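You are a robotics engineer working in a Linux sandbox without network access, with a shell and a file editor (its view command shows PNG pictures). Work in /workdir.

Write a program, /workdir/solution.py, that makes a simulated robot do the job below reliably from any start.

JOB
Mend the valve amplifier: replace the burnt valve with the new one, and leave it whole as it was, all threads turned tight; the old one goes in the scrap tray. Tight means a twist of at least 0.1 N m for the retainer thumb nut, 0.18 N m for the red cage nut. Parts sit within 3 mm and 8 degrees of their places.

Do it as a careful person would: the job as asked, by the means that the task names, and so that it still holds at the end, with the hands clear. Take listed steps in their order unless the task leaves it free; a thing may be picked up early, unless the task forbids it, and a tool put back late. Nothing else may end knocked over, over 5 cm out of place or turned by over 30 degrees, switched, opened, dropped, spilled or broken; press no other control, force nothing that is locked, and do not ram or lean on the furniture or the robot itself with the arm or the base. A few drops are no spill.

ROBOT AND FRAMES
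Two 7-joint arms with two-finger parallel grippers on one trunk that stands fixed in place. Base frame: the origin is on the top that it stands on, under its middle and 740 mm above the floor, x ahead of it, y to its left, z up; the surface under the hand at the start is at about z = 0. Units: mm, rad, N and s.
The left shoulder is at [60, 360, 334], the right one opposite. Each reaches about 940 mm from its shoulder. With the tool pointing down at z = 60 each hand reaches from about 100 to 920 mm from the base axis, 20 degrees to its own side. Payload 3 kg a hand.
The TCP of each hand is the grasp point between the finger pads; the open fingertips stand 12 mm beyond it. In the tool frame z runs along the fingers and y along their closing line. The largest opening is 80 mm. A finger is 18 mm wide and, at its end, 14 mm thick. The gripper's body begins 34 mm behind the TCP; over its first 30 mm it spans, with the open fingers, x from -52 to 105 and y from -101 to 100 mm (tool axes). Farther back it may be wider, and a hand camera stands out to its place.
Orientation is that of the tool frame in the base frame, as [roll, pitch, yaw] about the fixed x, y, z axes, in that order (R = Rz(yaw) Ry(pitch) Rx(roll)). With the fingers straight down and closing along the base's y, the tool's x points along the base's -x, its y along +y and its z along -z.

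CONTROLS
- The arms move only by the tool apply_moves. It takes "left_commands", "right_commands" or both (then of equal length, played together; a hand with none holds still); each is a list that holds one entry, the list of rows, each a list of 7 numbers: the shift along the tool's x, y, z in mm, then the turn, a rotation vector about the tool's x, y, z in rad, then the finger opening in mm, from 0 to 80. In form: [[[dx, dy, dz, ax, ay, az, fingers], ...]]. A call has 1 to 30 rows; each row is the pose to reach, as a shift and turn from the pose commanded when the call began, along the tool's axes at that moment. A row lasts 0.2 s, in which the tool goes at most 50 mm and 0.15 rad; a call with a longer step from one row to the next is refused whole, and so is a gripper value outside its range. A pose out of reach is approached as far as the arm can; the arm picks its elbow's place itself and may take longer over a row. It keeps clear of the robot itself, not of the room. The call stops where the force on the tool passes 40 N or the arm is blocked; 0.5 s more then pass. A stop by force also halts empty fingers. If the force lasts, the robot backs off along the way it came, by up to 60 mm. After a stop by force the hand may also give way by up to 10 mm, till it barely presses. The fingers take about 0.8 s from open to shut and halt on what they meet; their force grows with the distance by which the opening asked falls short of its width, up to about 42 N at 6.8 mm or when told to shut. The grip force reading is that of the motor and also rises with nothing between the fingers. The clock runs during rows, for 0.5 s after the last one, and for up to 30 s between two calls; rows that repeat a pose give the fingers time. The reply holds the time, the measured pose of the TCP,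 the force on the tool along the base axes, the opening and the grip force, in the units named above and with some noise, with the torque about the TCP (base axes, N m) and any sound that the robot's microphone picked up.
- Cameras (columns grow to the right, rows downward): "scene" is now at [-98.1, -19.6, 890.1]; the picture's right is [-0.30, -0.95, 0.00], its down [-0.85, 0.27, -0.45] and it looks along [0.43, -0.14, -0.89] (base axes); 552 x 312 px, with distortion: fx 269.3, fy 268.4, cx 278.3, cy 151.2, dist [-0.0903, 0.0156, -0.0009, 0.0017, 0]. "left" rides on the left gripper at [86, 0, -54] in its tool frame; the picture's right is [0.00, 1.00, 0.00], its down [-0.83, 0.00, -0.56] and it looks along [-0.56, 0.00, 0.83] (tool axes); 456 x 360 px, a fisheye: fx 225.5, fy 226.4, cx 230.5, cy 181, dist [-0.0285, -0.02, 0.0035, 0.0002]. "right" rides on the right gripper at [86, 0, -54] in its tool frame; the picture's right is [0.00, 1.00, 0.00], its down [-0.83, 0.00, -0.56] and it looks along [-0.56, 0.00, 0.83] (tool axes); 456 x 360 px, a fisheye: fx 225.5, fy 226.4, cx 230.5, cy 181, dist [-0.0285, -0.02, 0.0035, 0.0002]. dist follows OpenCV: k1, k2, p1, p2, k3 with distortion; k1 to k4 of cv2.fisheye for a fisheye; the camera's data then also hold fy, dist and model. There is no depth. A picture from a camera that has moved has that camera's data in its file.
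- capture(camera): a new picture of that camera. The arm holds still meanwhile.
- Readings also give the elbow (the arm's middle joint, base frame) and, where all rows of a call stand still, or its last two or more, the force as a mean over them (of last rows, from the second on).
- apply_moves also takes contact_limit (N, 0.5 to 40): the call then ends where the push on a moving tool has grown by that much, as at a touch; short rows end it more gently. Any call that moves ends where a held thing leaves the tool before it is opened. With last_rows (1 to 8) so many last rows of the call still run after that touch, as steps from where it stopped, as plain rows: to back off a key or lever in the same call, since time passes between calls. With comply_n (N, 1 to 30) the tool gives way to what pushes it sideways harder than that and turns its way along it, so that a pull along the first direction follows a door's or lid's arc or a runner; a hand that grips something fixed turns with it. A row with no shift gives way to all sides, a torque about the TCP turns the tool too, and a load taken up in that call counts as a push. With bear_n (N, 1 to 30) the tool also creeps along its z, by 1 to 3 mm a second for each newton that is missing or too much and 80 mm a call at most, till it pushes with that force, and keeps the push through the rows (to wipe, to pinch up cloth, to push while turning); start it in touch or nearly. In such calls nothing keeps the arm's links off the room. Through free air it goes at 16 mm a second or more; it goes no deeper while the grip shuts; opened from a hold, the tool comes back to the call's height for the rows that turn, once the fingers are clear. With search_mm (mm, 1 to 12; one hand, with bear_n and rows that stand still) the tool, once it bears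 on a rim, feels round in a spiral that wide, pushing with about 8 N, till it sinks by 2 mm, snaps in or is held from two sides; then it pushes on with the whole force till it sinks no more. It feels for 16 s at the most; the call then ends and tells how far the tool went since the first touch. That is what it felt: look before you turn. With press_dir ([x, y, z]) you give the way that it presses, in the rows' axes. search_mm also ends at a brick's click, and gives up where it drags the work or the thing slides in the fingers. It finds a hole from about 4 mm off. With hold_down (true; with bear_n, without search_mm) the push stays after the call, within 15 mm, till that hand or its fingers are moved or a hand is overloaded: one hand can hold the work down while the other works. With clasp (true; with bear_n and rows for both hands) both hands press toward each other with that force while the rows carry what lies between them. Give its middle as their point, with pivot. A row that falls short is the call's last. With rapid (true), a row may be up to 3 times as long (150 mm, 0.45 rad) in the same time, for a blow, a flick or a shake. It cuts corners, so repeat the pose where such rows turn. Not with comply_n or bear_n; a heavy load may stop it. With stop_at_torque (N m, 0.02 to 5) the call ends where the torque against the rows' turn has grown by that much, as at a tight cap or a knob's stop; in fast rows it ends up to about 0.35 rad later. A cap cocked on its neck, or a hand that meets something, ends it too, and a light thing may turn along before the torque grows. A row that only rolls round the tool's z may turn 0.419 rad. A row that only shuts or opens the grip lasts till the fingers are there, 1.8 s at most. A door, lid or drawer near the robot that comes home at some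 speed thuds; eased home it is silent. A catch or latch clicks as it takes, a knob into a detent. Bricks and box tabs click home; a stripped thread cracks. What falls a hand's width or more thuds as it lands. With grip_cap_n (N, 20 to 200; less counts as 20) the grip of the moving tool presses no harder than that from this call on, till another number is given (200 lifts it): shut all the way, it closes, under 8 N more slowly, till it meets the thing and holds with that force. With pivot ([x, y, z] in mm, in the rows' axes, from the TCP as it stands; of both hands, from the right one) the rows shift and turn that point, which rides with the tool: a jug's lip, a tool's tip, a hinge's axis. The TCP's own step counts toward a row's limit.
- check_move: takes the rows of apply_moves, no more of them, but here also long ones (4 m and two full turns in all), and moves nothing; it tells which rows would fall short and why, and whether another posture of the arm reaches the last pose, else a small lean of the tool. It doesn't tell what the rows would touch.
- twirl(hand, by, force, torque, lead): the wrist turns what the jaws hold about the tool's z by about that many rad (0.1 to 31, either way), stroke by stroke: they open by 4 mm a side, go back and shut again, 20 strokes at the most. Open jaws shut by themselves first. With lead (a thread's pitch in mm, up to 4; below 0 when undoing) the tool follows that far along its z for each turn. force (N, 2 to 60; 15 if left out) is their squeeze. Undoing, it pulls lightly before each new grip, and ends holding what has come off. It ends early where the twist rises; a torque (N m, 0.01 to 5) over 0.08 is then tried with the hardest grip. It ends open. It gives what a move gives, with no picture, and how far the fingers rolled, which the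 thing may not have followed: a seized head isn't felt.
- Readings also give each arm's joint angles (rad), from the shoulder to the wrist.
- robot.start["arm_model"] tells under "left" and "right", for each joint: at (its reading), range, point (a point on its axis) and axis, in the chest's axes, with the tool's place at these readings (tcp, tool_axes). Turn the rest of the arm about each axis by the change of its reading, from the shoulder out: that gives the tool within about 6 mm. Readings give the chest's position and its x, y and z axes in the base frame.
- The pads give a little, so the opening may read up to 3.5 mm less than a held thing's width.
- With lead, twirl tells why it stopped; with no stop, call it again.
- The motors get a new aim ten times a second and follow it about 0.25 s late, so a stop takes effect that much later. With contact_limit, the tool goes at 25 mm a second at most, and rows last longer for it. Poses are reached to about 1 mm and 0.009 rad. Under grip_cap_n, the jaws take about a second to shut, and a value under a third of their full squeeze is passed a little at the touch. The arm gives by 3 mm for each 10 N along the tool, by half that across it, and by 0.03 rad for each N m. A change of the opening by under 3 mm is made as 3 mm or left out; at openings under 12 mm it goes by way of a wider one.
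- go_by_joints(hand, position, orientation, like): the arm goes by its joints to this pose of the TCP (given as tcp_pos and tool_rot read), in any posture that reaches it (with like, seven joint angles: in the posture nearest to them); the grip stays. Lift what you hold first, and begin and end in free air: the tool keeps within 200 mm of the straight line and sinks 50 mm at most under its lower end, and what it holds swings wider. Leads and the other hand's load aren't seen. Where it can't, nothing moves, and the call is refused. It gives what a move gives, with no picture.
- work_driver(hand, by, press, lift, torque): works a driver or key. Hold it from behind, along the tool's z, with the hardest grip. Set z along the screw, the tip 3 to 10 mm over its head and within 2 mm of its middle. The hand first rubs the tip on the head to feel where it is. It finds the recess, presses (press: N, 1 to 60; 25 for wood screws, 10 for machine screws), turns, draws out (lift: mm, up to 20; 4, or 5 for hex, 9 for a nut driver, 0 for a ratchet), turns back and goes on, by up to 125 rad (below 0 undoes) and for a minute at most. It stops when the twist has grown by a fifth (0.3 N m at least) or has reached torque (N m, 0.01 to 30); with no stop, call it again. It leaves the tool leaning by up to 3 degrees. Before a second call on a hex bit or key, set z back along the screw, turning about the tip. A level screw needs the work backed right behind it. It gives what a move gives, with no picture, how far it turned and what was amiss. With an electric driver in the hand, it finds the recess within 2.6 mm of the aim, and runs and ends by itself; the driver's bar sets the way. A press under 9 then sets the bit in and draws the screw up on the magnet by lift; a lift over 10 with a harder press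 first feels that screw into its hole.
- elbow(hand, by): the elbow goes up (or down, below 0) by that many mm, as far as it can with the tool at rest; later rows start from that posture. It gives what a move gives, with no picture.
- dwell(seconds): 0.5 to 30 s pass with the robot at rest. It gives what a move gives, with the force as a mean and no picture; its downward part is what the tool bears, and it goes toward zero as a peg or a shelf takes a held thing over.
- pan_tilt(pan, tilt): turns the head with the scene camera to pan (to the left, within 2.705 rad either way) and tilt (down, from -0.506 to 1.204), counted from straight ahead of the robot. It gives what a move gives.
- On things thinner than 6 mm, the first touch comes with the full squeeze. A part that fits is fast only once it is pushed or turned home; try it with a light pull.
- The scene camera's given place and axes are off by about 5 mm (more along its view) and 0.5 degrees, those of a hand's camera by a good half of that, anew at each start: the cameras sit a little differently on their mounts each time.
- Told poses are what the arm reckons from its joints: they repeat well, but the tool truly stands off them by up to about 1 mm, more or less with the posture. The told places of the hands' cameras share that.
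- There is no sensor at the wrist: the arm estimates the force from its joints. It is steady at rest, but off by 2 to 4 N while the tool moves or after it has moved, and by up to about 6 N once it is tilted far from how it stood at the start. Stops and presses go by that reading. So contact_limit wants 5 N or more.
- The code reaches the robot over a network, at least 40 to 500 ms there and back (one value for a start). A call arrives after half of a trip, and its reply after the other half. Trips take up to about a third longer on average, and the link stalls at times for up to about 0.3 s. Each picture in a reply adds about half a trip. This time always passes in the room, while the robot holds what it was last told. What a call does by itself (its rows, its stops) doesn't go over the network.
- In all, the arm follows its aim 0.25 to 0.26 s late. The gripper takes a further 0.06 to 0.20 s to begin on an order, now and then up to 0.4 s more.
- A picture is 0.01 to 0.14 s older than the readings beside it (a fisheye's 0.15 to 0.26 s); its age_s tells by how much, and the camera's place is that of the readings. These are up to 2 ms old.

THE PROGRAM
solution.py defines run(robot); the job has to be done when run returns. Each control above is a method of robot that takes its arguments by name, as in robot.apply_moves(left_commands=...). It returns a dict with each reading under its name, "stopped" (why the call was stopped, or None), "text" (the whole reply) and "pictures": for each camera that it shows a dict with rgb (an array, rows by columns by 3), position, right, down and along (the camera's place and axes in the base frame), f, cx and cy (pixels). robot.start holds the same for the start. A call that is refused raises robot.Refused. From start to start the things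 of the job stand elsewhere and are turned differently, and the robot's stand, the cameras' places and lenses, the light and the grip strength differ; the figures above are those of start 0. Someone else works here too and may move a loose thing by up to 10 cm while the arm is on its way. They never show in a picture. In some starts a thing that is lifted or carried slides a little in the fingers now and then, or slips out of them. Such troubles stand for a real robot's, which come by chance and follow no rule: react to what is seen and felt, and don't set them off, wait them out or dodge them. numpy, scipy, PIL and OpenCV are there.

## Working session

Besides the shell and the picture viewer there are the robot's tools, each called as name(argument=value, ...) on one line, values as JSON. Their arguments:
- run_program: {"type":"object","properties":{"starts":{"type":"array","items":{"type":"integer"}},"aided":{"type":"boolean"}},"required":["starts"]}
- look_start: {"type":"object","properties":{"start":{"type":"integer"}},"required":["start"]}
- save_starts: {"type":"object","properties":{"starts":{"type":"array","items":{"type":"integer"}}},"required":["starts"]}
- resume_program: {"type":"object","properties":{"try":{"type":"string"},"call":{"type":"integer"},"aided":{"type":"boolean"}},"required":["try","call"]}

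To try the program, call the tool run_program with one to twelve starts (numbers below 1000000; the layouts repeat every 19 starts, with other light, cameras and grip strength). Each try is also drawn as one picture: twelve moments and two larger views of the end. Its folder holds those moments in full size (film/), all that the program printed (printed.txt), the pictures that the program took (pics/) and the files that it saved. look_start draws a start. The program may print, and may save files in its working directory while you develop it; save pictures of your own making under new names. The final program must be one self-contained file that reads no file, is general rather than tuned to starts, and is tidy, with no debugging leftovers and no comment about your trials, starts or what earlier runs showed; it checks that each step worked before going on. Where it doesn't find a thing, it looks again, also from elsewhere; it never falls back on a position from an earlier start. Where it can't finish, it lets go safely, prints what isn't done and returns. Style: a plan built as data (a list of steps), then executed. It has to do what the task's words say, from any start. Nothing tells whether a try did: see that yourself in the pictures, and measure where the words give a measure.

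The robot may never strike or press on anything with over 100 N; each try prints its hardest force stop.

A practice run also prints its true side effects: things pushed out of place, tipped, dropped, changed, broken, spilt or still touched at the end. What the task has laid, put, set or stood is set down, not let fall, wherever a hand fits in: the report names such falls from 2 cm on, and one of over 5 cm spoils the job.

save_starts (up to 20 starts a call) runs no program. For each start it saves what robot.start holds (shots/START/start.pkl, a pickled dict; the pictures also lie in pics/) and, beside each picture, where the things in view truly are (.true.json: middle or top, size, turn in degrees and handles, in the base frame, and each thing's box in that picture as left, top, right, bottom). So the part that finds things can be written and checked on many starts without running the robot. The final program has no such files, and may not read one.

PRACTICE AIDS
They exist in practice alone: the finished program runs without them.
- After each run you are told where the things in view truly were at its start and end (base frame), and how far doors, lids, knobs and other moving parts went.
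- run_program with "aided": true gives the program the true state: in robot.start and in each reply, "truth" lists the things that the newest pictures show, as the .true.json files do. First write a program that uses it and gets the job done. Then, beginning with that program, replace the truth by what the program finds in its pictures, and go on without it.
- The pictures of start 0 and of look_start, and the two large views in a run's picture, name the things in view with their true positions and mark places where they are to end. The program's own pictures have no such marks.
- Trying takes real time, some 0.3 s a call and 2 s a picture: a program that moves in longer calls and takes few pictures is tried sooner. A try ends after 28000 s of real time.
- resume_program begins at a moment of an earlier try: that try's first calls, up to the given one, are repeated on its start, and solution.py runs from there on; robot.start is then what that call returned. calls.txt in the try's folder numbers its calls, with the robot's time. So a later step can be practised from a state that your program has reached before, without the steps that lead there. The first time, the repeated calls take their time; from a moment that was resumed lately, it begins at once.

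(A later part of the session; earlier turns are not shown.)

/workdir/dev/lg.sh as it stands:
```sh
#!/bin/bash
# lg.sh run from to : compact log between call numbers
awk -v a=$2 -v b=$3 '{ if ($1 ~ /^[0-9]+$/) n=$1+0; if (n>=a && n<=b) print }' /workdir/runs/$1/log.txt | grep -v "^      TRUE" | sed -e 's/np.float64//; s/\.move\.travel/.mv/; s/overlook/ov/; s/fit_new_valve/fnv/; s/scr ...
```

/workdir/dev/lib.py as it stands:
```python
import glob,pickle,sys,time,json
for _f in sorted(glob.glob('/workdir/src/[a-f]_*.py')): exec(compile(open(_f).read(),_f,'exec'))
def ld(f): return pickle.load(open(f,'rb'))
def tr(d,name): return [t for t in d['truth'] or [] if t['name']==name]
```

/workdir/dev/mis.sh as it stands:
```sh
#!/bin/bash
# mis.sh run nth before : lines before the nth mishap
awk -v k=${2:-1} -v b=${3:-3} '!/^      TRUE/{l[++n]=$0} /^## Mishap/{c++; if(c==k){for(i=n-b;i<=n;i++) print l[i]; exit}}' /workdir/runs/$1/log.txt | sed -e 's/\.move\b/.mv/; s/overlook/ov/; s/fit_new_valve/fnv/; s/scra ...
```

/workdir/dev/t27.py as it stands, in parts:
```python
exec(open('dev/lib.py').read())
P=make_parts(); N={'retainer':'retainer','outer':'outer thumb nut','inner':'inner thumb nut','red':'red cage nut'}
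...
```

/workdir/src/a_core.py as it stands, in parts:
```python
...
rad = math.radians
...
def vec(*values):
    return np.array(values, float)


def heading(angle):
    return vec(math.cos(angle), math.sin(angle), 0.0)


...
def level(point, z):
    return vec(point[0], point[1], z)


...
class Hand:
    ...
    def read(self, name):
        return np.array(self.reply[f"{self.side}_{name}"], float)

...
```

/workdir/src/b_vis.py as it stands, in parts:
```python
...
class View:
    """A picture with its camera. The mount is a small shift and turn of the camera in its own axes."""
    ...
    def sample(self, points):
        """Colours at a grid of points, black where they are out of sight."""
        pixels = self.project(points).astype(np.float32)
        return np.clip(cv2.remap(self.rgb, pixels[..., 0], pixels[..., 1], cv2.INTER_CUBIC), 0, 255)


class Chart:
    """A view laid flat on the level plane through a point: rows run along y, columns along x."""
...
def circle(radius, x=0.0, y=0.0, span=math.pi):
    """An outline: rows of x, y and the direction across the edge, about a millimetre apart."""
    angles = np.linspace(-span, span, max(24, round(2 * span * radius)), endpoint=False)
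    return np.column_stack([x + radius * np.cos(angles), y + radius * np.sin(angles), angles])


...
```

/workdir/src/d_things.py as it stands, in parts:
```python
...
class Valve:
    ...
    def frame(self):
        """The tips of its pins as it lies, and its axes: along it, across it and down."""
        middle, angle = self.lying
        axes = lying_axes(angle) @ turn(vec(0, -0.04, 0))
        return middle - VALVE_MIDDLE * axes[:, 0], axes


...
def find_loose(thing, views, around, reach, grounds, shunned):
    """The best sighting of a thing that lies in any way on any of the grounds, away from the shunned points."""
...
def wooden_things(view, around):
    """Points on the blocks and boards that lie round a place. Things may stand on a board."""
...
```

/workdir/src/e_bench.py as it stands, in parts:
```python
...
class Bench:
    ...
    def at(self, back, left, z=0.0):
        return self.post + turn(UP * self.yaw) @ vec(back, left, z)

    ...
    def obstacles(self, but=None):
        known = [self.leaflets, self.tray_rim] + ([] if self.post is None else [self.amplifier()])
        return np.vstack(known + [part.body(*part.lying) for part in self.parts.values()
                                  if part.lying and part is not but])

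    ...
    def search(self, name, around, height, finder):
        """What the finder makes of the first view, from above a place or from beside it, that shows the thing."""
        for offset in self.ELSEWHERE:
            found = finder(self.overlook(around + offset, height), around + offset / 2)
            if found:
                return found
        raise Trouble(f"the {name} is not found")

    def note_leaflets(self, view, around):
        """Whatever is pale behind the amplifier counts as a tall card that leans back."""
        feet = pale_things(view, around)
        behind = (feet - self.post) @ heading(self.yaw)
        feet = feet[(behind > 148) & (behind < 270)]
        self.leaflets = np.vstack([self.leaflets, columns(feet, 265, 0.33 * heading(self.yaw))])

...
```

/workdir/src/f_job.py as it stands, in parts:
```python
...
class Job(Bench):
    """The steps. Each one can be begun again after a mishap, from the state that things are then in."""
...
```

```bash
cd /workdir; cat > dev/ev.sh <<'EOF'
#!/bin/bash
# ev.sh run from to : only events (finders, mishaps, stops)
awk -v a=${2:-0} -v b=${3:-99999} '{ if ($1 ~ /^[0-9]+$/) n=$1+0; if (n>=a && n<=b && ($0 ~ /^   >|^##/)) print n, $0 }' /workdir/runs/$1/log.txt | grep -v "sightings\|twirl\|find_tray\|calibrate\|square_up" | sed -e 's/np.float64//g; s/, / /g; s/   > //; s/ .aspect. 0//' | cut -c1-${4:-150}
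EOF
chmod +x dev/ev.sh; for s in 23 37 28; do echo == $s; dev/ev.sh 020_start$s | grep -v burnt | head -40; done
```

```text
== 23
324 find_loose ('new valve' 150 (0.29) [432.6 -375.6 15.0] 90 'ground' 0.0)
333 find_loose ('new valve' 18 (0.21) [433.1 -368.7 15.0] 89 'ground' 0.0)
333 find_loose ('new valve' 150 (0.27) [253.9 -419.5 15.0] 90 'ground' 0.0)
444 find_loose ('new valve' 18 (0.43) [261.9 -424.4 15.0] 91 'ground' 0.0)
444 first_reached (0 None)
444 first_reached (0 None)
444 ## Mishap: there is no room for the fingers at the new valve.
532 find_loose ('new valve' 18 (0.32) [259.5 -411.1 15.0] 88 'ground' 0.0)
643 find_loose ('new valve' 150 (0.39) [250.6 -355.3 90.0] 202 'ground' 75.0)
754 find_loose ('new valve' 18 (0.35) [249.8 -355.7 92.0] 201 'ground' 77.0)
754 find_loose ('new valve' 150 (0.38) [268.2 -375.7 127.5] 185 'ground' 112.5)
865 find_loose ('new valve' 18 (0.37) [267.7 -374.3 125.5] 184 'ground' 110.5)
892 first_reached (104 (55 -1 -15 0 (1.0)))
900 ## Mishap: the new valve is not between the fingers.
980 find_loose ('new valve' 18 (0.19) [287.9 -402.1 127.5] 89 'ground' 112.5)
1034 find_loose ('new valve' 150 (0.3) [258.2 -425.9 37.5] 91 'ground' 22.5)
1144 find_loose ('new valve' 18 (0.25) [257.2 -442.0 35.5] 271 'ground' 20.5)
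1144 find_loose ('new valve' 150 (0.29) [237.6 -426.0 37.5] 89 'ground' 22.5)
1255 find_loose ('new valve' 18 (0.25) [257.4 -441.4 33.5] 271 'ground' 18.5)
1266 find_loose ('new valve' 150 (0.32) [211.4 -114.7 22.5] 4 'ground' 7.5)
1277 find_loose ('new valve' 18 (0.41) [212.2 -112.7 15.0] 3 'ground' 0.0)
1277 first_reached (14 (55 -1 -15 0 (1.0)))
1312 find_mark 24
1326 find_mark 85
1607 ## The amplifier is mended.
== 37
382 find_loose ('new valve' 150 (0.5) [186.9 -249.7 15.0] 72 'ground' 0.0)
456 find_loose ('new valve' 18 (0.49) [187.2 -249.4 15.0] 72 'ground' 0.0)
456 first_reached (0 None)
486 first_reached (54 None)
486 ## Mishap: there is no room for the fingers at the new valve.
533 find_loose ('new valve' 18 (0.45) [187.7 -248.6 15.0] 71 'ground' 0.0)
533 first_reached (0 None)
563 first_reached (57 None)
563 ## Mishap: there is no room for the fingers at the new valve.
610 find_loose ('new valve' 18 (0.44) [187.5 -248.5 15.0] 71 'ground' 0.0)
610 first_reached (0 None)
640 first_reached (57 None)
640 ## Mishap: there is no room for the fingers at the new valve.
678 find_loose ('new valve' 18 (0.45) [187.7 -248.5 15.0] 71 'ground' 0.0)
678 first_reached (0 None)
708 first_reached (54 None)
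708 ## Mishap: there is no room for the fingers at the new valve.
711 ## Not done: plug in the new valve; put the retainer back; tighten the outer thumb nut; tighten the inner thumb nut; find the thumb nuts again; pu
== 28
314 find_loose ('new valve' 150 (0.47) [374.0 -184.9 15.0] 253 'ground' 0.0)
323 find_loose ('new valve' 18 (0.47) [373.9 -186.1 15.0] 252 'ground' 0.0)
323 first_reached (0 None)
323 first_reached (18 (23 -1 30 -8 19.5))
323 ways_out [[2.0 -24.9 0.0] [3.6 -44.9 0.0]]
344 find_loose ('new valve' 18 (0.49) [376.1 -209.2 15.0] 251 'ground' 0.0)
344 first_reached (0 None)
344 first_reached (20 (23 -1 0 0 19.5))
344 ways_out [[1.7 -24.9 0.0] [-8.0 -23.7 0.0]]
364 find_loose ('new valve' 18 (0.5) [377.5 -217.9 15.0] 254 'ground' 0.0)
364 first_reached (0 None)
364 first_reached (20 (23 -1 0 0 19.5))
364 ways_out []
364 ## Mishap: there is no room for the fingers at the new valve.
376 find_loose ('new valve' 18 (0.49) [377.3 -217.9 15.0] 254 'ground' 0.0)
376 first_reached (0 None)
376 first_reached (19 (23 -1 0 0 19.5))
376 ways_out []
376 ## Mishap: there is no room for the fingers at the new valve.
388 find_loose ('new valve' 18 (0.49) [377.4 -217.7 15.0] 253 'ground' 0.0)
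388 first_reached (0 None)
388 first_reached (19 (23 -1 0 0 19.5))
388 ways_out []
388 ## Mishap: there is no room for the fingers at the new valve.
400 find_loose ('new valve' 18 (0.49) [377.2 -218.0 15.0] 254 'ground' 0.0)
400 first_reached (0 None)
400 first_reached (19 (23 -1 0 0 19.5))
400 ways_out []
400 ## Mishap: there is no room for the fingers at the new valve.
404 ## Not done: plug in the new valve; put the retainer back; tighten the outer thumb nut; tighten the inner thumb nut; find the thumb nuts again; pu
```

```bash
cd /workdir; dev/mis.sh 020_start27 1 7; echo; dev/mis.sh 020_start27 2 9; echo; dev/mis.sh 020_start27 3 2;  echo ==32; dev/mis.sh 020_start32 1 6; echo; dev/mis.sh 020_start32 2 6; echo; dev/mis.sh 020_start32 3 4
```

```text
406 t717 fnv.release.back_off L [304.1 -2.0 164.8] yaw -50 F [0.7 1.0 -2.3] Tz 0.02 w 42.2 0.2   
408 t722 put_back.locate.ov.move_to_first L [573.4 376.5 86.2] yaw -90 tilt 15 F [1.0 -1.4 -0.5] Tz 0.05 w 42.2 0.1   
409 put_back.locate.ov PIC left [574.0 446.0 161.0]
   > sightings ('retainer' [([572.9 446.0 3.0] -90.0)])
411 t725 put_back.take.mv L [572.6 445.1 21.9] yaw -90 F [1.4 -0.5 0.0] Tz 0.12 w 48.2 0.1   
412 put_back.take PIC left [573.0 532.0 76.0]
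   > sightings ('retainer' [])
## Mishap: the retainer is no longer where it stood.

506 t799 put_back.lower_onto.settle L [304.4 -1.9 206.2] yaw -91 F [-1.0 -1.0 -0.5] Tz 0.08 w 35.3 44.9   
507 t800 put_back.lower_onto.settle L [304.3 -1.9 205.5] yaw -91 F [1.6 -0.2 -0.2] Tz 0.07 w 35.3 44.7   
508 t802 put_back.lower_onto.settle L [304.3 -1.9 205.3] yaw -91 F [-0.8 1.4 -1.5] Tz 0.04 w 35.3 45.6   
509 t804 put_back.lower_onto.feel L [304.6 -1.4 166.8] yaw -91 F [0.3 -0.6 -0.1] Tz 0.1 w 34.6 45.1 CL8  
510 t805 put_back.lower_onto.settle L [304.4 -1.4 166.9] yaw -91 F [1.1 -1.3 -0.3] Tz 0.16 w 34.6 45.1   
511 t807 put_back.lower_onto.settle L [304.3 -2.3 167.0] yaw -91 F [0.1 -0.2 -0.7] Tz 0.13 w 34.6 44.8   
512 t809 put_back.lower_onto.feel L [303.9 -2.6 151.8] yaw -90 F [-1.3 0.2 -0.5] Tz 0.17 w 34.6 44.8 CL8 STOP row 8 the force on the tool changed by as much as was asked
513 t814 put_back.lower_onto L [303.0 -2.7 151.7] yaw -91 F [0.8 0.7 -0.4] Tz 0.06 w 34.6 44.9 {'bear_n': 7 'search_mm': 4} STOP row 3 it sank and bears again or is held from two sides
      TEXT left joints allow a turn about the tool's z of: [2.967 -2.618] | the left tool went since the first touch: [-1.0 0.2 0.0] | stopped in row 3 it sank and bears again or is held from two side
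## Mishap: the retainer does not go down into its place.

527 t834 put_back.take.close_on.grip.fingers L [573.0 448.0 13.0] yaw -90 tilt 1 F [0.3 -0.3 0.3] Tz 0.06 w 35.3 45.3 cap200  
528 t836 put_back.take.lift L [573.2 447.5 38.0] yaw -90 F [0.4 -1.6 -0.9] Tz 0.0 w 0.0 34.4  STOP row 5 the held thing left the tool
## Mishap: the left hand lost what it held.
==32
572 t960 do_up.locate.ov.move_to_first L [404.3 568.6 119.6] yaw 90 tilt 15 F [0.9 -0.5 0.1] Tz -0.27 w 48.3 0.1   
573 do_up.locate.ov PIC left [405.0 499.0 195.0]
   > sightings ('outer thumb nut' [[402.9 499.3 13.5]])
575 t966 do_up.start_thread.take.mv L [403.3 499.2 32.9] yaw -30 F [1.5 -0.4 1.7] Tz 0.0 w 28.3 0.1   
576 do_up.start_thread.take PIC left [330.0 542.0 88.0]
   > sightings ('outer thumb nut' [])
## Mishap: the outer thumb nut is no longer where it stood.

841 t1600 do_up.turn_nut.grip.fingers L [254.6 113.3 177.9] yaw 42 F [2.7 -1.9 1.3] Tz -0.23 w 26.7 19.0 cap20  
842 t1605 do_up.turn_nut.roll_to L [253.7 111.5 178.9] yaw 122 F [-7.1 -5.2 -0.4] Tz 0.12 w 27.3 20.8   
843 t1609 do_up.turn_nut.wind_back L [255.2 113.0 177.9] yaw 42 F [1.2 -0.3 0.6] Tz -0.18 w 38.4 0.0   
844 t1611 do_up.turn_nut.grip.fingers L [253.7 114.7 176.9] yaw 42 F [-4.3 4.7 0.4] Tz -0.13 w 27.0 18.9 cap20  
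845 t1615 do_up.turn_nut.roll_to L [254.7 113.3 177.5] yaw 160 F [-0.9 0.2 -0.2] Tz 0.1 w 27.3 18.5  STOP row 12 the force on the tool passed its limit at 40 N 
      TEXT left joints allow a turn about the tool's z of: [1.745 -5.411] | stops so far: 1 the hardest at 40 N | stopped in row 12 the force on the tool passed its limit at 40 N 
## Mishap: stopped in row 12 the force on the tool passed its limit at 40 N 

858 t1642 do_up.turn_nut.roll_to L [252.1 112.7 177.8] yaw 122 F [-7.9 -7.1 0.1] Tz -0.22 w 27.2 18.4   
859 t1646 do_up.turn_nut.wind_back L [253.4 114.8 176.8] yaw 43 F [0.1 -1.2 0.4] Tz -0.26 w 38.1 0.1   
860 t1648 do_up.turn_nut.grip.fingers L [251.4 116.9 175.5] yaw 42 F [-6.3 7.5 0.6] Tz -0.06 w 26.0 18.4 cap20  
861 t1650 do_up.turn_nut.roll_to L [252.6 115.2 176.5] yaw -20 F [0.8 0.1 -0.1] Tz -0.3 w 27.3 19.5  STOP row 5 the force on the tool passed its limit at 40 N 
## Mishap: stopped in row 5 the force on the tool passed its limit at 40 N 
```

```bash
cd /workdir; dev/lg.sh 020_start32 26 52 150 | grep -v "CHK\|TEXT"; echo; dev/lg.sh 020_start32 812 848 150| grep -v "CHK\|TEXT"
```

```text
26 look_round.ov.move_to_first.way_to.reaches CHECK left hand would fall short: row 10 11 12 (row 10: joint 2 7 at its end (1 is at the shoulder); sho
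27 look_round.ov.move_to_first.way_to.reaches CHECK left hand would fall short: row 10 11 12 (row 10: joint 2 7 at its end (1 is at the shoulder); sho
28 look_round.ov.move_to_first.way_to.reaches CHECK left hand would fall short: row 10 11 12 (row 10: joint 2 7 at its end (1 is at the shoulder); sho
29 look_round.ov.move_to_first.way_to.reaches CHECK left hand would fall short: row 10 11 12 13 14 15 (row 10: joint 2 7 at its end (1 is at the shoul
30 look_round.ov.move_to_first.way_to.reaches CHECK left hand would fall short: row 10 11 12 13 14 15 (row 10: joint 2 7 at its end (1 is at the shoul
31 look_round.ov.move_to_first.way_to.reaches CHECK left hand would fall short: row 10 11 12 13 14 15 (row 10: joint 2 7 at its end (1 is at the shoul
33 t48 look_round.ov.move_to_first L [410.8 374.3 385.7] yaw -84 tilt 12 F [0.2 -1.2 1.0] Tz -0.25 w 79.9 0.0   
34 t50 look_round.ov.move_to_first L [418.6 417.2 385.9] yaw -70 tilt 15 F [-0.2 -1.0 1.8] Tz -0.09 w 79.9 0.1   
35 look_round.ov PIC left [396.0 483.0 461.0]
37 t55 look_round.locate_tray.ov.move_to_first L [354.5 376.3 305.2] yaw 3 tilt 15 F [-0.4 0.5 3.1] Tz -0.17 w 79.9 0.0   
38 look_round.locate_tray.ov PIC left [286.0 372.0 380.0]
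   > find_tray [324.0 375.7 4.0]
40 t60 undo.grip_on_thread.centre_on.ov.move_to_first L [304.2 63.1 243.6] yaw -45 tilt 15 F [1.3 -0.4 1.6] Tz -0.34 w 79.9 0.0   
41 undo.grip_on_thread.centre_on.ov PIC left [256.0 112.0 318.0]
   > sightings ('red cage nut' [[255.1 112.2 178.0]])
43 t66 undo.grip_on_thread.move L [269.1 98.4 205.7] yaw 167 tilt 3 F [1.2 -0.1 0.1] Tz -0.2 w 38.2 0.0   
44 t69 undo.grip_on_thread.move L [255.2 112.5 200.4] yaw 122 F [0.6 -0.4 2.3] Tz -0.05 w 38.2 0.0   
45 t70 undo.grip_on_thread.close_on.settle L [255.5 111.4 200.4] yaw 122 F [0.8 -1.5 1.8] Tz -0.13 w 38.2 0.0   
46 t72 undo.grip_on_thread.close_on.settle L [255.3 112.5 199.6] yaw 122 F [0.1 -0.9 1.8] Tz -0.03 w 38.2 0.1   
47 t74 undo.grip_on_thread.close_on.settle L [255.1 113.0 200.2] yaw 122 F [0.4 -0.7 1.4] Tz -0.17 w 38.2 0.1   
48 t76 undo.grip_on_thread.close_on.feel L [255.5 112.2 176.0] yaw 122 F [-0.8 0.2 1.7] Tz -0.01 w 38.2 0.0 CL8  
49 t78 undo.grip_on_thread.close_on.grip.fingers L [254.4 111.6 176.2] yaw 122 F [-6.1 -0.9 6.1] Tz -0.19 w 26.3 38.9 cap200  
50 t80 undo.turn_nut.wind_back L [254.3 111.6 176.1] yaw 122 F [-0.8 -0.9 1.7] Tz -0.18 w 38.4 0.0   
51 t81 undo.turn_nut.grip.fingers L [254.3 111.6 176.2] yaw 122 F [0.8 -1.3 1.7] Tz -0.17 w 26.3 38.9 cap200  
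52 t85 undo.turn_nut.roll_to L [253.7 111.6 176.6] yaw 42 F [-11.4 0.2 5.5] Tz -0.09 w 26.2 39.3   

812 t1516 do_up.grip_on_thread.move L [254.5 113.5 208.9] yaw 42 F [2.0 -0.9 0.8] Tz -0.26 w 38.4 0.0   
813 t1518 do_up.grip_on_thread.close_on.settle L [254.7 113.2 209.4] yaw 42 F [0.8 -0.3 1.1] Tz -0.16 w 38.4 0.1   
814 t1520 do_up.grip_on_thread.close_on.feel L [255.1 113.3 185.0] yaw 42 F [1.4 1.3 2.2] Tz -0.2 w 38.4 0.0 CL8  
815 t1522 do_up.grip_on_thread.close_on.grip.fingers L [255.1 113.3 185.1] yaw 42 F [1.2 1.7 2.1] Tz -0.2 w 26.7 18.6 cap20  
816 t1524 do_up.turn_nut.wind_back L [255.1 113.3 185.1] yaw 42 F [1.3 1.7 1.9] Tz -0.2 w 37.7 0.1   
817 t1525 do_up.turn_nut.grip.fingers L [255.1 113.3 185.1] yaw 42 F [1.0 1.6 1.7] Tz -0.19 w 26.7 18.1 cap20  
818 t1529 do_up.turn_nut.roll_to L [253.9 112.0 184.0] yaw 122 F [-3.0 -7.2 1.4] Tz -0.27 w 25.6 17.4   
819 t1533 do_up.turn_nut.wind_back L [255.2 113.4 184.5] yaw 43 F [1.4 1.8 0.4] Tz -0.38 w 37.7 0.0   
820 t1534 do_up.turn_nut.grip.fingers L [255.2 113.3 184.3] yaw 42 F [0.9 0.9 0.9] Tz -0.3 w 26.6 18.5 cap20  
821 t1538 do_up.turn_nut.roll_to L [253.8 111.8 183.6] yaw 122 F [-2.8 -4.3 -0.3] Tz -0.08 w 25.6 17.6   
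822 t1542 do_up.turn_nut.wind_back L [254.6 113.5 183.5] yaw 43 F [-0.3 -0.1 -0.6] Tz -0.1 w 37.7 0.0   
823 t1544 do_up.turn_nut.grip.fingers L [254.9 113.2 183.5] yaw 42 F [0.8 0.3 -1.5] Tz -0.27 w 26.7 18.5 cap20  
824 t1547 do_up.turn_nut.roll_to L [254.1 111.7 182.7] yaw 122 F [-3.4 -6.3 0.1] Tz -0.19 w 25.6 18.3   
825 t1551 do_up.turn_nut.wind_back L [255.0 113.1 182.8] yaw 43 F [0.2 -0.1 -0.8] Tz -0.35 w 37.7 0.0   
826 t1553 do_up.turn_nut.grip.fingers L [254.7 113.1 182.4] yaw 42 F [0.5 0.3 1.1] Tz -0.26 w 26.7 19.2 cap20  
827 t1556 do_up.turn_nut.roll_to L [254.4 111.4 181.7] yaw 122 F [-4.0 -6.3 -1.0] Tz -0.19 w 25.6 17.0   
828 t1560 do_up.turn_nut.wind_back L [254.9 113.2 181.7] yaw 43 F [-0.9 -0.9 -0.3] Tz -0.31 w 37.7 0.2   
829 t1562 do_up.turn_nut.grip.fingers L [255.0 113.0 181.8] yaw 42 F [-0.1 -0.6 -0.8] Tz -0.08 w 26.7 18.3 cap20  
830 t1566 do_up.turn_nut.roll_to L [254.4 111.5 180.9] yaw 122 F [-3.5 -6.3 1.4] Tz -0.22 w 25.6 18.1   
831 t1570 do_up.turn_nut.wind_back L [254.9 113.4 181.1] yaw 43 F [0.0 1.4 0.7] Tz -0.33 w 37.7 0.3   
832 t1572 do_up.turn_nut.grip.fingers L [255.0 113.3 181.0] yaw 42 F [-0.5 1.0 0.5] Tz -0.14 w 26.7 18.7 cap20  
833 t1575 do_up.turn_nut.roll_to L [254.4 111.8 180.2] yaw 122 F [-2.3 -7.4 2.1] Tz -0.31 w 25.6 16.9   
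834 t1579 do_up.turn_nut.wind_back L [254.9 113.2 180.5] yaw 43 F [0.1 -0.1 0.7] Tz -0.29 w 37.7 0.1   
835 t1581 do_up.turn_nut.grip.fingers L [254.8 113.1 180.4] yaw 42 F [0.1 1.0 1.1] Tz -0.16 w 26.7 19.0 cap20  
836 t1584 do_up.turn_nut.roll_to L [254.5 111.4 179.7] yaw 122 F [-3.9 -4.8 1.6] Tz -0.21 w 25.6 18.0   
837 t1588 do_up.turn_nut.wind_back L [254.8 113.2 178.8] yaw 43 F [1.1 0.4 -0.5] Tz -0.35 w 37.7 0.1   
838 t1590 do_up.turn_nut.grip.fingers L [254.6 113.1 179.7] yaw 42 F [-0.2 2.1 1.3] Tz -0.44 w 26.7 18.5 cap20  
839 t1593 do_up.turn_nut.roll_to L [254.5 111.7 179.0] yaw 122 F [-4.9 -5.9 0.9] Tz -0.18 w 25.6 17.1   
840 t1598 do_up.turn_nut.wind_back L [254.7 113.0 178.0] yaw 43 F [1.4 0.1 1.4] Tz -0.23 w 37.7 0.0   
841 t1600 do_up.turn_nut.grip.fingers L [254.6 113.3 177.9] yaw 42 F [2.7 -1.9 1.3] Tz -0.23 w 26.7 19.0 cap20  
842 t1605 do_up.turn_nut.roll_to L [253.7 111.5 178.9] yaw 122 F [-7.1 -5.2 -0.4] Tz 0.12 w 27.3 20.8   
843 t1609 do_up.turn_nut.wind_back L [255.2 113.0 177.9] yaw 42 F [1.2 -0.3 0.6] Tz -0.18 w 38.4 0.0   
844 t1611 do_up.turn_nut.grip.fingers L [253.7 114.7 176.9] yaw 42 F [-4.3 4.7 0.4] Tz -0.13 w 27.0 18.9 cap20  
845 t1615 do_up.turn_nut.roll_to L [254.7 113.3 177.5] yaw 160 F [-0.9 0.2 -0.2] Tz 0.1 w 27.3 18.5  STOP row 12 the force on the tool passed its limi
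## Mishap: stopped in row 12 the force on the tool passed its limit at 40 N (the readings are from after the stop)
846 t1616 free_hands.release.fingers L [254.7 113.2 177.4] yaw 160 F [-0.9 0.6 -0.2] Tz -0.03 w 39.3 0.1   
847 t1618 free_hands.release.back_off L [254.8 113.2 207.8] yaw 160 F [1.3 0.9 -1.0] Tz -0.34 w 39.3 0.0   
```

```bash
cd /workdir; cat dev/show.py | head -20; python3 dev/show.py dev/o.png 3 1 runs/020_start27/c0409.pkl runs/020_start27/c0412.pkl runs/020_start32/c0576.pkl; dev/lg.sh 020_start27 412 505 170 | grep -v "CHK\|TEXT" | grep -v "move_to_first" | head -30
```

```text
import sys,pickle,numpy as np,cv2
from PIL import Image
out,cols,scale=sys.argv[1],int(sys.argv[2]),float(sys.argv[3])
ims=[]
for f in sys.argv[4:]:
    d=pickle.load(open(f,'rb')); im=np.ascontiguousarray(d['pic']['rgb']).astype(np.uint8)
    im=cv2.resize(im,(int(456*scale),int(360*scale)),interpolation=cv2.INTER_CUBIC)
    cv2.putText(im,f.split('/')[-2][:3]+f.split('/')[-2][9:]+' '+f[-8:-4],(3,14),0,0.5,(255,255,0),1); ims.append(im)
while len(ims)%cols: ims.append(ims[0]*0)
Image.fromarray(np.vstack([np.hstack(ims[i:i+cols]) for i in range(0,len(ims),cols)])).save(out)
412 put_back.take PIC left [573.0 532.0 76.0]
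   > sightings ('retainer' [])
## Mishap: the retainer is no longer where it stood.
413 t726 free_hands.fingers L [573.1 445.1 21.7] yaw -90 F [0.6 -0.1 -0.9] Tz 0.18 w 60.4 0.2   
414 t728 free_hands.back_off L [572.8 445.7 51.7] yaw -90 F [2.2 -1.6 -1.7] Tz 0.03 w 60.4 0.1   
417 put_back.locate.ov PIC left [574.0 446.0 161.0]
   > sightings ('retainer' [])
420 put_back.locate.retrieve.seek.examine.views_round.ov PIC left [554.0 486.0 199.0]
423 put_back.locate.retrieve.seek.examine.views_round.ov PIC left [553.0 406.0 199.0]
426 put_back.locate.retrieve.seek.examine.views_round.ov PIC left [574.0 446.0 199.0]
   > find_loose ('retainer' 18 (0.16) [598.1 427.0 3.0] 92 'aspect' 0 'ground' 0.0)
429 put_back.locate.retrieve.seek.views_round.ov PIC left [549.0 496.0 381.0]
432 put_back.locate.retrieve.seek.views_round.ov PIC left [549.0 396.0 382.0]
435 put_back.locate.retrieve.seek.views_round.ov PIC left [575.0 446.0 381.0]
   > find_loose ('retainer' 150 (0.63) [633.0 403.9 3.0] 89 'aspect' 0 'ground' 0.0)
439 put_back.locate.retrieve.seek.examine.views_round.ov PIC left [614.0 444.0 198.0]
452 put_back.locate.retrieve.seek.examine.views_round.ov PIC left [614.0 444.0 199.0]
477 put_back.locate.retrieve.seek.examine.views_round.ov PIC left [614.0 444.0 199.0]
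   > find_loose ('retainer' 18 (0.71) [633.7 402.2 3.0] 89 'aspect' 0 'ground' 0.0)
490 put_back.locate.ov PIC left [614.0 444.0 199.0]
   > sightings ('retainer' [([632.6 402.2 3.0] -91.0)])
491 put_back.take.move.reaches CHECK left hand would fall short: row 9 10 11 (row 9: joint 7 at its end (1 is at the shoulder); short by 5.0 mm and 1.78 rad; another post
492 put_back.take.move.reaches CHECK left hand would fall short: row 9 10 11 (row 9: joint 7 at its end (1 is at the shoulder); short by 5.0 mm and 1.763 rad; another pos
493 put_back.take.move.reaches CHECK left hand would fall short: row 9 10 11 (row 9: joint 7 at its end (1 is at the shoulder); short by 6.0 mm and 1.78 rad; another post
494 put_back.take.move.reaches CHECK left hand would fall short: row 9 10 11 (row 9: joint 7 at its end (1 is at the shoulder); short by 6.0 mm and 1.763 rad; another pos
495 put_back.take.move.reaches CHECK left hand would fall short: row 9 10 11 (row 9: joint 7 at its end (1 is at the shoulder); short by 6.0 mm and 1.78 rad; another post
496 t782 put_back.take.move L [625.6 428.0 90.5] yaw -46 tilt 4 F [-0.3 0.0 0.5] Tz 0.13 w 48.2 0.1   
497 t785 put_back.take.move L [632.6 401.2 21.6] yaw -91 F [0.9 0.6 -0.6] Tz 0.12 w 48.2 0.1   
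498 put_back.take PIC left [635.0 488.0 76.0]
   > sightings ('retainer' [([632.6 404.0 3.0] -91.7)])
```

```bash
cd /workdir; dev/lg.sh 020_start27 499 562 150 | grep -v "CHK\|CHECK\|TEXT\|PIC\|settle" | cut -c1-140; grep -n "TRUE" runs/020_start27/log.txt | tail -8 | grep -o "('retainer'[^)]*)"
```

```text
501 t789 put_back.take.close_on.feel L [632.8 401.5 12.5] yaw -91 F [1.4 -0.9 0.7] Tz 0.27 w 48.2 0.1 CL8  
502 t790 put_back.take.close_on.grip.fingers L [632.8 401.5 12.5] yaw -91 F [1.6 -0.3 -0.6] Tz 0.23 w 35.3 44.9 cap200  
503 t792 put_back.take.lift L [632.4 401.8 37.8] yaw -91 F [1.1 -0.4 -1.4] Tz -0.02 w 35.3 44.9   
505 t797 put_back.lower_onto.move L [304.3 -2.0 206.3] yaw -91 F [0.5 1.7 -1.5] Tz 0.0 w 35.3 45.0   
509 t804 put_back.lower_onto.feel L [304.6 -1.4 166.8] yaw -91 F [0.3 -0.6 -0.1] Tz 0.1 w 34.6 45.1 CL8  
512 t809 put_back.lower_onto.feel L [303.9 -2.6 151.8] yaw -90 F [-1.3 0.2 -0.5] Tz 0.17 w 34.6 44.8 CL8 STOP row 8 touch
513 t814 put_back.lower_onto L [303.0 -2.7 151.7] yaw -91 F [0.8 0.7 -0.4] Tz 0.06 w 34.6 44.9 {'bear_n': 7 'search_mm': 4} STOP row 3 it sa
## Mishap: the retainer does not go down into its place.
515 t820 free_hands.park.move_to_first L [572.4 446.2 38.9] yaw -91 F [-1.2 0.8 -1.8] Tz 0.1 w 34.6 44.9   
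516 t822 free_hands.park.feel L [573.2 446.3 19.7] yaw -91 F [0.4 -1.3 -1.5] Tz 0.15 w 34.6 45.3 CL8 STOP row 10 touch
517 t824 free_hands.park.release.fingers L [573.2 446.3 19.6] yaw -91 F [0.3 -1.0 -2.0] Tz 0.14 w 47.9 0.1   
518 t824 free_hands.park.release.back_off L [572.6 446.3 34.2] yaw -90 F [1.2 0.4 -0.6] Tz -0.02 w 47.9 0.1   
520 t827 put_back.locate.ov.move_to_first L [570.8 378.1 88.2] yaw -91 tilt 15 F [1.1 1.4 -0.7] Tz 0.1 w 47.9 0.0   
   > sightings ('retainer' [([573.5 447.6 3.0] -90.1)])
523 t830 put_back.take.move L [573.5 447.6 22.7] yaw -90 F [0.8 0.4 0.5] Tz 0.06 w 47.9 0.1   
   > sightings ('retainer' [([573.0 448.4 3.0] -90.3)])
526 t833 put_back.take.close_on.feel L [573.1 447.9 13.0] yaw -90 F [0.6 -0.4 0.3] Tz 0.09 w 47.9 0.2 CL8  
527 t834 put_back.take.close_on.grip.fingers L [573.0 448.0 13.0] yaw -90 tilt 1 F [0.3 -0.3 0.3] Tz 0.06 w 35.3 45.3 cap200  
528 t836 put_back.take.lift L [573.2 447.5 38.0] yaw -90 F [0.4 -1.6 -0.9] Tz 0.0 w 0.0 34.4  STOP row 5 the held thing left the tool
## Mishap: the left hand lost what it held.
529 t837 free_hands.fingers L [573.2 447.4 37.9] yaw -90 F [0.4 -1.7 -0.8] Tz 0.01 w 11.9 0.1   
530 t838 free_hands.back_off L [573.0 447.6 68.4] yaw -90 F [2.3 0.6 -2.7] Tz -0.15 w 11.9 0.0   
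532 t841 put_back.locate.retrieve.seek.examine.views_round.ov.move_to_first L [569.9 421.0 126.2] yaw -75 tilt 15 F [0.9 1.9 0.3] Tz -0.01 w
535 t844 put_back.locate.retrieve.seek.examine.views_round.ov.move_to_first L [559.5 338.2 125.6] yaw -84 tilt 15 F [0.2 -1.5 -0.8] Tz 0.16 
538 t847 put_back.locate.retrieve.seek.examine.views_round.ov.move_to_first L [584.8 379.4 125.3] yaw -80 tilt 15 F [0.3 -1.3 -0.6] Tz -0.02
   > find_loose ('retainer' 18 (0.67) [572.7 447.4 3.0] 90 'aspect' 0 'ground' 0.0)
541 t850 put_back.locate.ov.move_to_first L [572.9 378.4 88.1] yaw -90 tilt 15 F [1.0 -0.9 -0.6] Tz 0.13 w 11.9 0.1   
   > sightings ('retainer' [([572.7 447.2 3.0] -90.0)])
544 t853 put_back.take.move L [572.6 447.1 23.3] yaw -90 F [0.2 -2.4 0.6] Tz 0.09 w 47.9 0.1   
   > sightings ('retainer' [([572.7 447.9 3.0] -89.5)])
547 t856 put_back.take.close_on.feel L [572.5 447.0 13.4] yaw -90 F [0.2 -0.1 -2.5] Tz 0.12 w 47.9 0.0 CL8  
548 t858 put_back.take.close_on.grip.fingers L [572.5 447.0 13.4] yaw -90 F [0.2 -0.5 -2.4] Tz 0.12 w 35.3 44.7 cap200  
549 t859 put_back.take.lift L [572.7 446.7 38.0] yaw -90 F [-0.2 0.2 -0.5] Tz 0.05 w 35.3 44.7   
551 t864 put_back.lower_onto.move L [304.7 -2.2 205.1] yaw -90 F [0.9 0.3 -1.0] Tz 0.06 w 34.6 45.6   
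553 t868 put_back.lower_onto.feel L [304.5 -1.7 167.6] yaw -90 F [-0.1 0.0 -0.7] Tz 0.13 w 34.6 45.0 CL8  
555 t871 put_back.lower_onto.feel L [304.9 -2.5 165.0] yaw -90 F [0.4 -0.7 -1.6] Tz 0.09 w 34.6 45.0 CL8 STOP row 4 touch
556 t875 put_back.lower_onto L [303.6 -1.5 151.1] yaw -90 F [1.3 -0.5 -0.4] Tz 0.12 w 34.6 45.7 {'bear_n': 7 'search_mm': 4} STOP row 3 it s
## Mishap: the retainer does not go down into its place.
558 t881 free_hands.park.move_to_first L [572.1 446.4 37.7] yaw -90 F [0.6 -1.3 -2.2] Tz 0.21 w 34.6 44.5   
559 t884 free_hands.park.feel L [572.1 445.5 17.1] yaw -90 F [1.6 -2.4 0.0] Tz 0.06 w 34.6 44.7 CL8 STOP row 11 touch
560 t885 free_hands.park.release.fingers L [572.3 446.4 17.1] yaw -90 F [0.6 0.3 -0.2] Tz 0.06 w 47.9 0.0   
561 t886 free_hands.park.release.back_off L [571.9 446.6 31.5] yaw -90 F [1.3 0.4 -1.4] Tz 0.13 w 47.9 0.1   
562 t888 draw_back L [571.5 445.6 330.0] yaw -90 F [1.4 -0.9 -0.7] Tz -0.02 w 47.9 0.0   
## Not done: put the retainer back; tighten the outer thumb nut; tighten the inner thumb nut; find the thumb nuts again; put the cage back; 
real 1441
('retainer', [632.0, 402.0, 5.0], -91, 0)
('retainer', [573.0, 446.0, 5.0], -90, 0)
('retainer', [573.0, 446.0, 5.0], -90, 0)
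('retainer', [572.0, 446.0, 5.0], -90, 0)
('retainer', [572.0, 446.0, 5.0], -90, 0)
('retainer', [572.0, 446.0, 5.0], -90, 0)
('retainer', [572.0, 446.0, 5.0], -90, 0)
('retainer', [572.0, 446.0, 5.0], -90, 0)
```

View /workdir/dev/o.png

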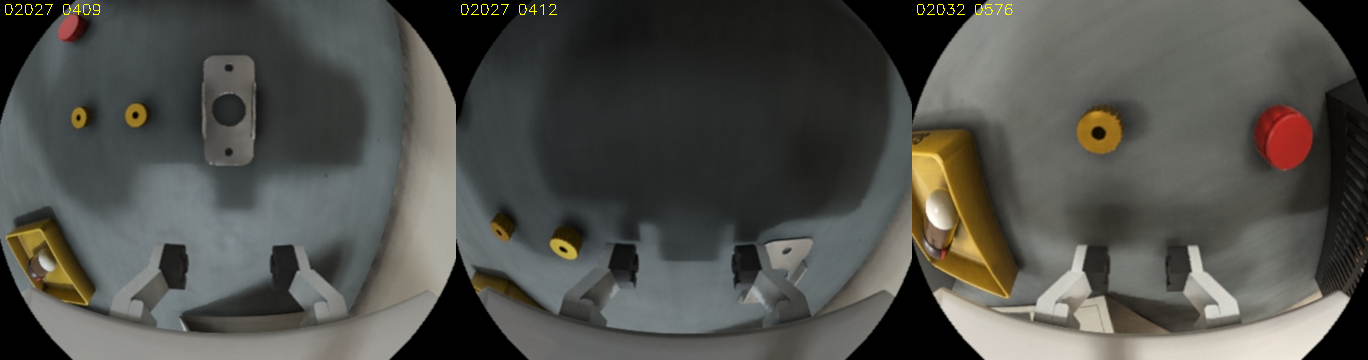

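```bash
cd /workdir; dev/lg.sh 020_start32 52 110 150 | grep -v "CHK\|CHECK\|TEXT\|wind_back\|fingers" | head -34| cut -c1-130; for s in 21 23 25 27 28 30 32 37; do echo $s $(grep "undo.lift" runs/020_start$s/log.txt | sed -e 's/.*L \[//; s/\].*//' | awk '{print $3}'); done
```

```text
52 t85 undo.turn_nut.roll_to L [253.7 111.6 176.6] yaw 42 F [-11.4 0.2 5.5] Tz -0.09 w 26.2 39.3   
55 t94 undo.turn_nut.roll_to L [253.6 111.5 176.9] yaw 42 F [-8.7 -0.7 6.4] Tz -0.05 w 25.3 38.7   
58 t102 undo.turn_nut.roll_to L [253.3 111.6 177.8] yaw 43 F [-9.1 2.0 5.9] Tz -0.35 w 26.5 39.5   
61 t111 undo.turn_nut.roll_to L [253.1 111.4 178.8] yaw 43 F [-9.1 2.8 4.8] Tz -0.06 w 27.2 38.6   
64 t120 undo.turn_nut.roll_to L [253.3 111.4 179.3] yaw 43 F [-8.9 4.1 7.7] Tz -0.24 w 26.5 39.3   
67 t129 undo.turn_nut.roll_to L [253.1 111.2 180.1] yaw 43 F [-4.4 -1.1 5.5] Tz -0.17 w 25.3 39.4   
68 t130 undo.comes_up L [253.1 111.3 180.1] yaw 43 F [-2.6 -3.6 -6.4] Tz -0.17 w 25.3 39.4   
69 t131 undo.comes_up L [253.1 111.2 180.1] yaw 43 F [-5.2 -0.9 3.2] Tz -0.17 w 25.3 38.8   
72 t140 undo.turn_nut.roll_to L [253.6 112.0 180.9] yaw 42 F [-9.2 2.2 6.7] Tz -0.13 w 26.0 39.0   
73 t141 undo.comes_up L [253.6 112.1 180.9] yaw 42 F [-5.8 -1.4 -5.9] Tz -0.15 w 26.0 39.0   
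74 t142 undo.comes_up L [253.6 112.0 180.9] yaw 42 F [-8.1 1.1 3.6] Tz -0.16 w 26.0 39.2   
77 t152 undo.turn_nut.roll_to L [253.5 111.7 181.5] yaw 42 F [-7.7 -2.2 1.9] Tz -0.27 w 26.7 39.0   
78 t153 undo.comes_up L [253.4 111.8 183.5] yaw 42 F [-8.5 -0.1 -2.7] Tz -0.14 w 26.7 39.1   
79 t154 undo.comes_up L [253.7 111.6 181.7] yaw 42 F [-6.6 -1.7 0.4] Tz -0.16 w 26.7 38.5   
82 t162 undo.turn_nut.roll_to L [253.4 111.7 182.4] yaw 43 F [-7.3 -3.7 2.4] Tz -0.17 w 27.0 39.2   
83 t164 undo.comes_up L [253.7 111.6 184.1] yaw 43 F [-8.6 1.1 -1.2] Tz -0.13 w 27.0 39.1   
84 t165 undo.comes_up L [253.5 111.9 182.5] yaw 43 F [-8.1 -2.0 2.9] Tz -0.37 w 27.0 39.4   
87 t173 undo.turn_nut.roll_to L [253.6 111.5 182.9] yaw 43 F [-9.7 0.8 3.3] Tz -0.18 w 25.3 38.7   
88 t174 undo.comes_up L [253.9 111.9 185.0] yaw 43 F [-5.9 -2.6 -0.7] Tz -0.35 w 25.3 38.9   
89 t176 undo.comes_up L [253.5 111.7 183.0] yaw 43 F [-9.7 -1.7 3.5] Tz -0.12 w 25.3 39.0   
92 t185 undo.turn_nut.roll_to L [254.2 112.1 183.8] yaw 43 F [-4.6 0.5 4.1] Tz -0.15 w 25.5 38.8   
93 t186 undo.comes_up L [254.7 112.2 185.9] yaw 43 F [-5.0 -0.1 -0.6] Tz -0.17 w 25.5 39.4   
94 t187 undo.comes_up L [254.4 112.4 183.9] yaw 43 F [-6.2 2.8 3.5] Tz 0.0 w 25.5 39.6   
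97 t196 undo.turn_nut.roll_to L [253.0 111.3 183.7] yaw 43 F [-7.9 -0.4 4.3] Tz -0.31 w 26.6 38.6   
98 t197 undo.comes_up L [253.4 111.5 186.9] yaw 43 F [-6.5 -2.2 -1.5] Tz -0.36 w 26.6 39.0   
99 t198 undo.comes_up.feel L [255.8 111.9 196.5] yaw 42 F [-0.3 -1.3 -0.1] Tz -0.26 w 26.6 38.9 CL8  
100 t200 undo.lift L [255.1 112.1 206.1] yaw 42 F [0.7 0.1 -0.7] Tz -0.1 w 26.6 38.6   
102 t205 undo.park.move_to_first L [384.9 587.3 39.9] yaw -90 F [0.1 1.2 1.9] Tz -0.31 w 26.6 38.6   
103 t208 undo.park.feel L [385.0 587.6 16.6] yaw -90 F [-0.1 0.1 2.6] Tz -0.28 w 26.6 39.4 CL8 STOP row 11 touch
105 t211 undo.park.release.back_off L [384.7 587.0 44.0] yaw -90 F [-0.1 -1.2 -0.4] Tz -0.2 w 37.7 0.0   
107 t214 undo.locate.ov.move_to_first L [385.3 517.3 69.5] yaw -90 tilt 15 F [0.2 -0.9 1.3] Tz -0.04 w 37.7 0.1   
108 undo.locate.ov PIC left [386.0 587.0 144.0]
   > sightings ('red cage nut' [[386.3 586.5 17.3]])
110 t219 lift_off.move L [253.8 111.8 195.5] yaw -90 F [-0.3 0.2 2.2] Tz -0.12 w 71.5 0.1   
21 202.8 179.9 180.0
23 203.4 180.4 180.2
25 203.5 181.2 180.3
27 202.8 180.2 179.8
28 203.5 180.0 180.5
30 203.3 180.7 180.3
32 206.1 180.0 179.8
37 203.5 179.9 179.9
```

```bash
cd /workdir; cat > dev/t28.py <<'EOF'
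exec(open('dev/lib.py').read())
import re
from PIL import Image
tiles=[]
for run in sorted(glob.glob('runs/020_*')):
    L=open(run+'/log.txt').read().splitlines(); pics=[]; n=0
    for l in L:
        if ' PIC ' in l: pics.append(int(l.split()[0]))
        m=re.search(r"find_loose \('(\w+) valve', 18, [^0-9]*(?:64\()?([0-9.]+)\)?, \[(.*?)\], (-?\d+)",l.replace('np.float64',''))
        if m and n<3:
            c=vec(*eval(m[3])); yaw=rad(int(m[4])); n+=1
            row=[]
            for k in pics[-3:]:
                d=ld(f'{run}/c{k:04d}.pkl'); V=View(d['pic'],d['mount'])
                u,v=np.meshgrid(np.arange(-55,55,0.8),np.arange(-26,26,0.8))
                row.append(V.sample(c+u[...,None]*heading(yaw)+v[...,None]*heading(yaw+rad(90))))
            t=np.ascontiguousarray(np.hstack(row).astype(np.uint8)); cv2.putText(t,run[-2:]+' '+m[2],(2,11),0,0.4,(255,255,0),1); tiles.append(t)
while len(tiles)%3: tiles.append(tiles[0]*0)
Image.fromarray(np.vstack([np.hstack(tiles[i:i+3]) for i in range(0,len(tiles),3)])).save('dev/o.png')
EOF
python3 dev/t28.py
```

```text
(no output)
```

View /workdir/dev/o.png

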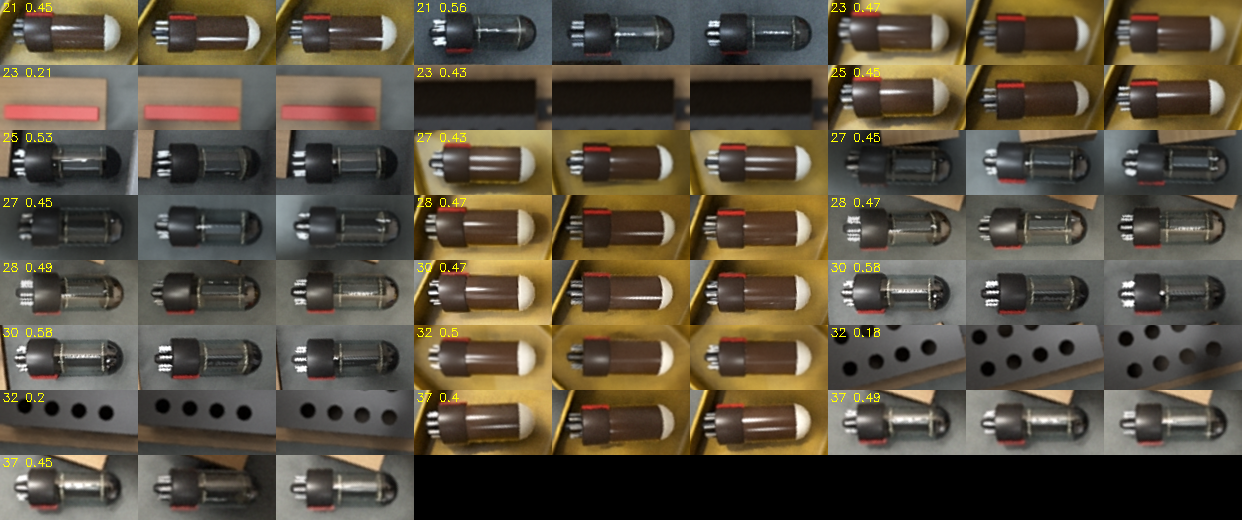

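```bash
cd /workdir; cat > dev/t29.py <<'EOF'
exec(open('dev/lib.py').read())
import re
from PIL import Image
class R: start={'left_tcp_pos':[0,0,0],'left_tool_rot':[0,0,0],'right_tcp_pos':[0,0,0],'right_tool_rot':[0,0,0]}
def state(run,upto):
    J=Job(R()); L=open(run+'/log.txt').read().splitlines()
    ns=[(int(l.split()[0]),l) for l in L if ' PIC ' in l]
    lr=[ld(f'{run}/c{n:04d}.pkl') for n,l in ns if 'look_round.overlook' in l]
    J.post,J.yaw=lr[0]['post'],lr[0]['yaw']
    for d,side in zip(lr,(J.at(110,-250),J.at(140,370))): J.note_leaflets(View(d['pic'],d['mount']),side)
    for p in J.parts.values(): p.lying=level(J.at(*p.parking[:2]),p.height),p.parking[2]
    ds=[ld(f'{run}/c{n:04d}.pkl') for n,l in ns if n<=upto][-3:]
    J.post,J.yaw=ds[-1]['post'],ds[-1]['yaw']; J.close_views=[View(d['pic'],d['mount']) for d in ds]
    t=tr(ds[-1],'new valve')[0]; s=find_loose(J.new,J.close_views,vec(*t['centre']),18,[0],np.zeros((0,3)))
    J.new.lying=s.position,s.yaw
    return J,np.vstack([J.obstacles(),wooden_things(J.close_views[-1],s.position)]),ds[-1]
def plot(J,obs):
    c=J.new.lying[0]; im=np.full((440,440,3),255,np.uint8); px=lambda p:(int(220-(p[1]-c[1])),int(220-(p[0]-c[0])))
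    for p in obs[np.argsort(obs[:,2])]:
        z=p[2]; cv2.circle(im,px(p),2,(200,160,60) if z<25 else (0,160,0) if z<55 else (0,0,255) if z<120 else (255,0,0),-1)
    o,a=J.new.frame(); cv2.line(im,px(o+a[:,0]*26),px(o+a[:,0]*71),(90,90,90),28); cv2.line(im,px(o),px(o+a[:,0]*12),(0,0,0),10)
    return im
if __name__=='__main__':
    ims=[]
    for a in sys.argv[1:]:
        run,n=a.split(':'); J,obs,d=state('runs/'+run,int(n))
        ch=Chart(J.close_views[-1],level(J.new.lying[0],15),219.5,1.0).rgb[:440,:440]; ch=np.ascontiguousarray(ch.transpose(1,0,2)[::-1,::-1]).astype(np.uint8)
        ims.append(np.vstack([cv2.resize(plot(J,obs),(380,380)),cv2.resize(ch,(380,380))]))
    Image.fromarray(np.hstack(ims)).save('dev/o.png')
EOF
python3 dev/t29.py 020_start28:323 020_start28:364 020_start37:456; dev/lg.sh 020_start37 457 462 250
```

```text
457 fnv.pick_up.draw_out.outer.first_reached.way_to.reaches CHECK left hand would fall short: row 6 7 8 9 10 (row 6: the arm would meet the other arm; short by 4.0 mm and 0.087 rad; no clear posture reaches the last pose f
458 fnv.pick_up.draw_out.outer.first_reached.way_to.reaches CHECK left hand would fall short: row 6 7 8 9 10 (row 6: the arm would meet the other arm; short by 4.0 mm and 0.087 rad; no clear posture reaches the last pose f
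459 fnv.pick_up.draw_out.outer.first_reached.way_to.reaches CHECK left hand would fall short: row 6 7 8 9 10 (row 6: the arm would meet the other arm; short by 5.0 mm and 0.105 rad; no clear posture reaches the last pose f
460 fnv.pick_up.draw_out.outer.first_reached.way_to.reaches CHECK left hand would fall short: row 6 7 8 9 10 (row 6: the arm would meet the other arm; short by 14.0 mm and 0.297 rad; no clear posture reaches the last pose 
461 fnv.pick_up.draw_out.outer.first_reached.way_to.reaches CHECK left hand would fall short: row 6 7 8 9 10 (row 6: the arm would meet the other arm; short by 14.0 mm and 0.297 rad; no clear posture reaches the last pose 
462 fnv.pick_up.draw_out.outer.first_reached.way_to.reaches CHECK left hand would fall short: row 6 7 8 9 10 (row 6: the arm would meet the other arm; short by 13.0 mm and 0.279 rad; no clear posture reaches the last pose 
```

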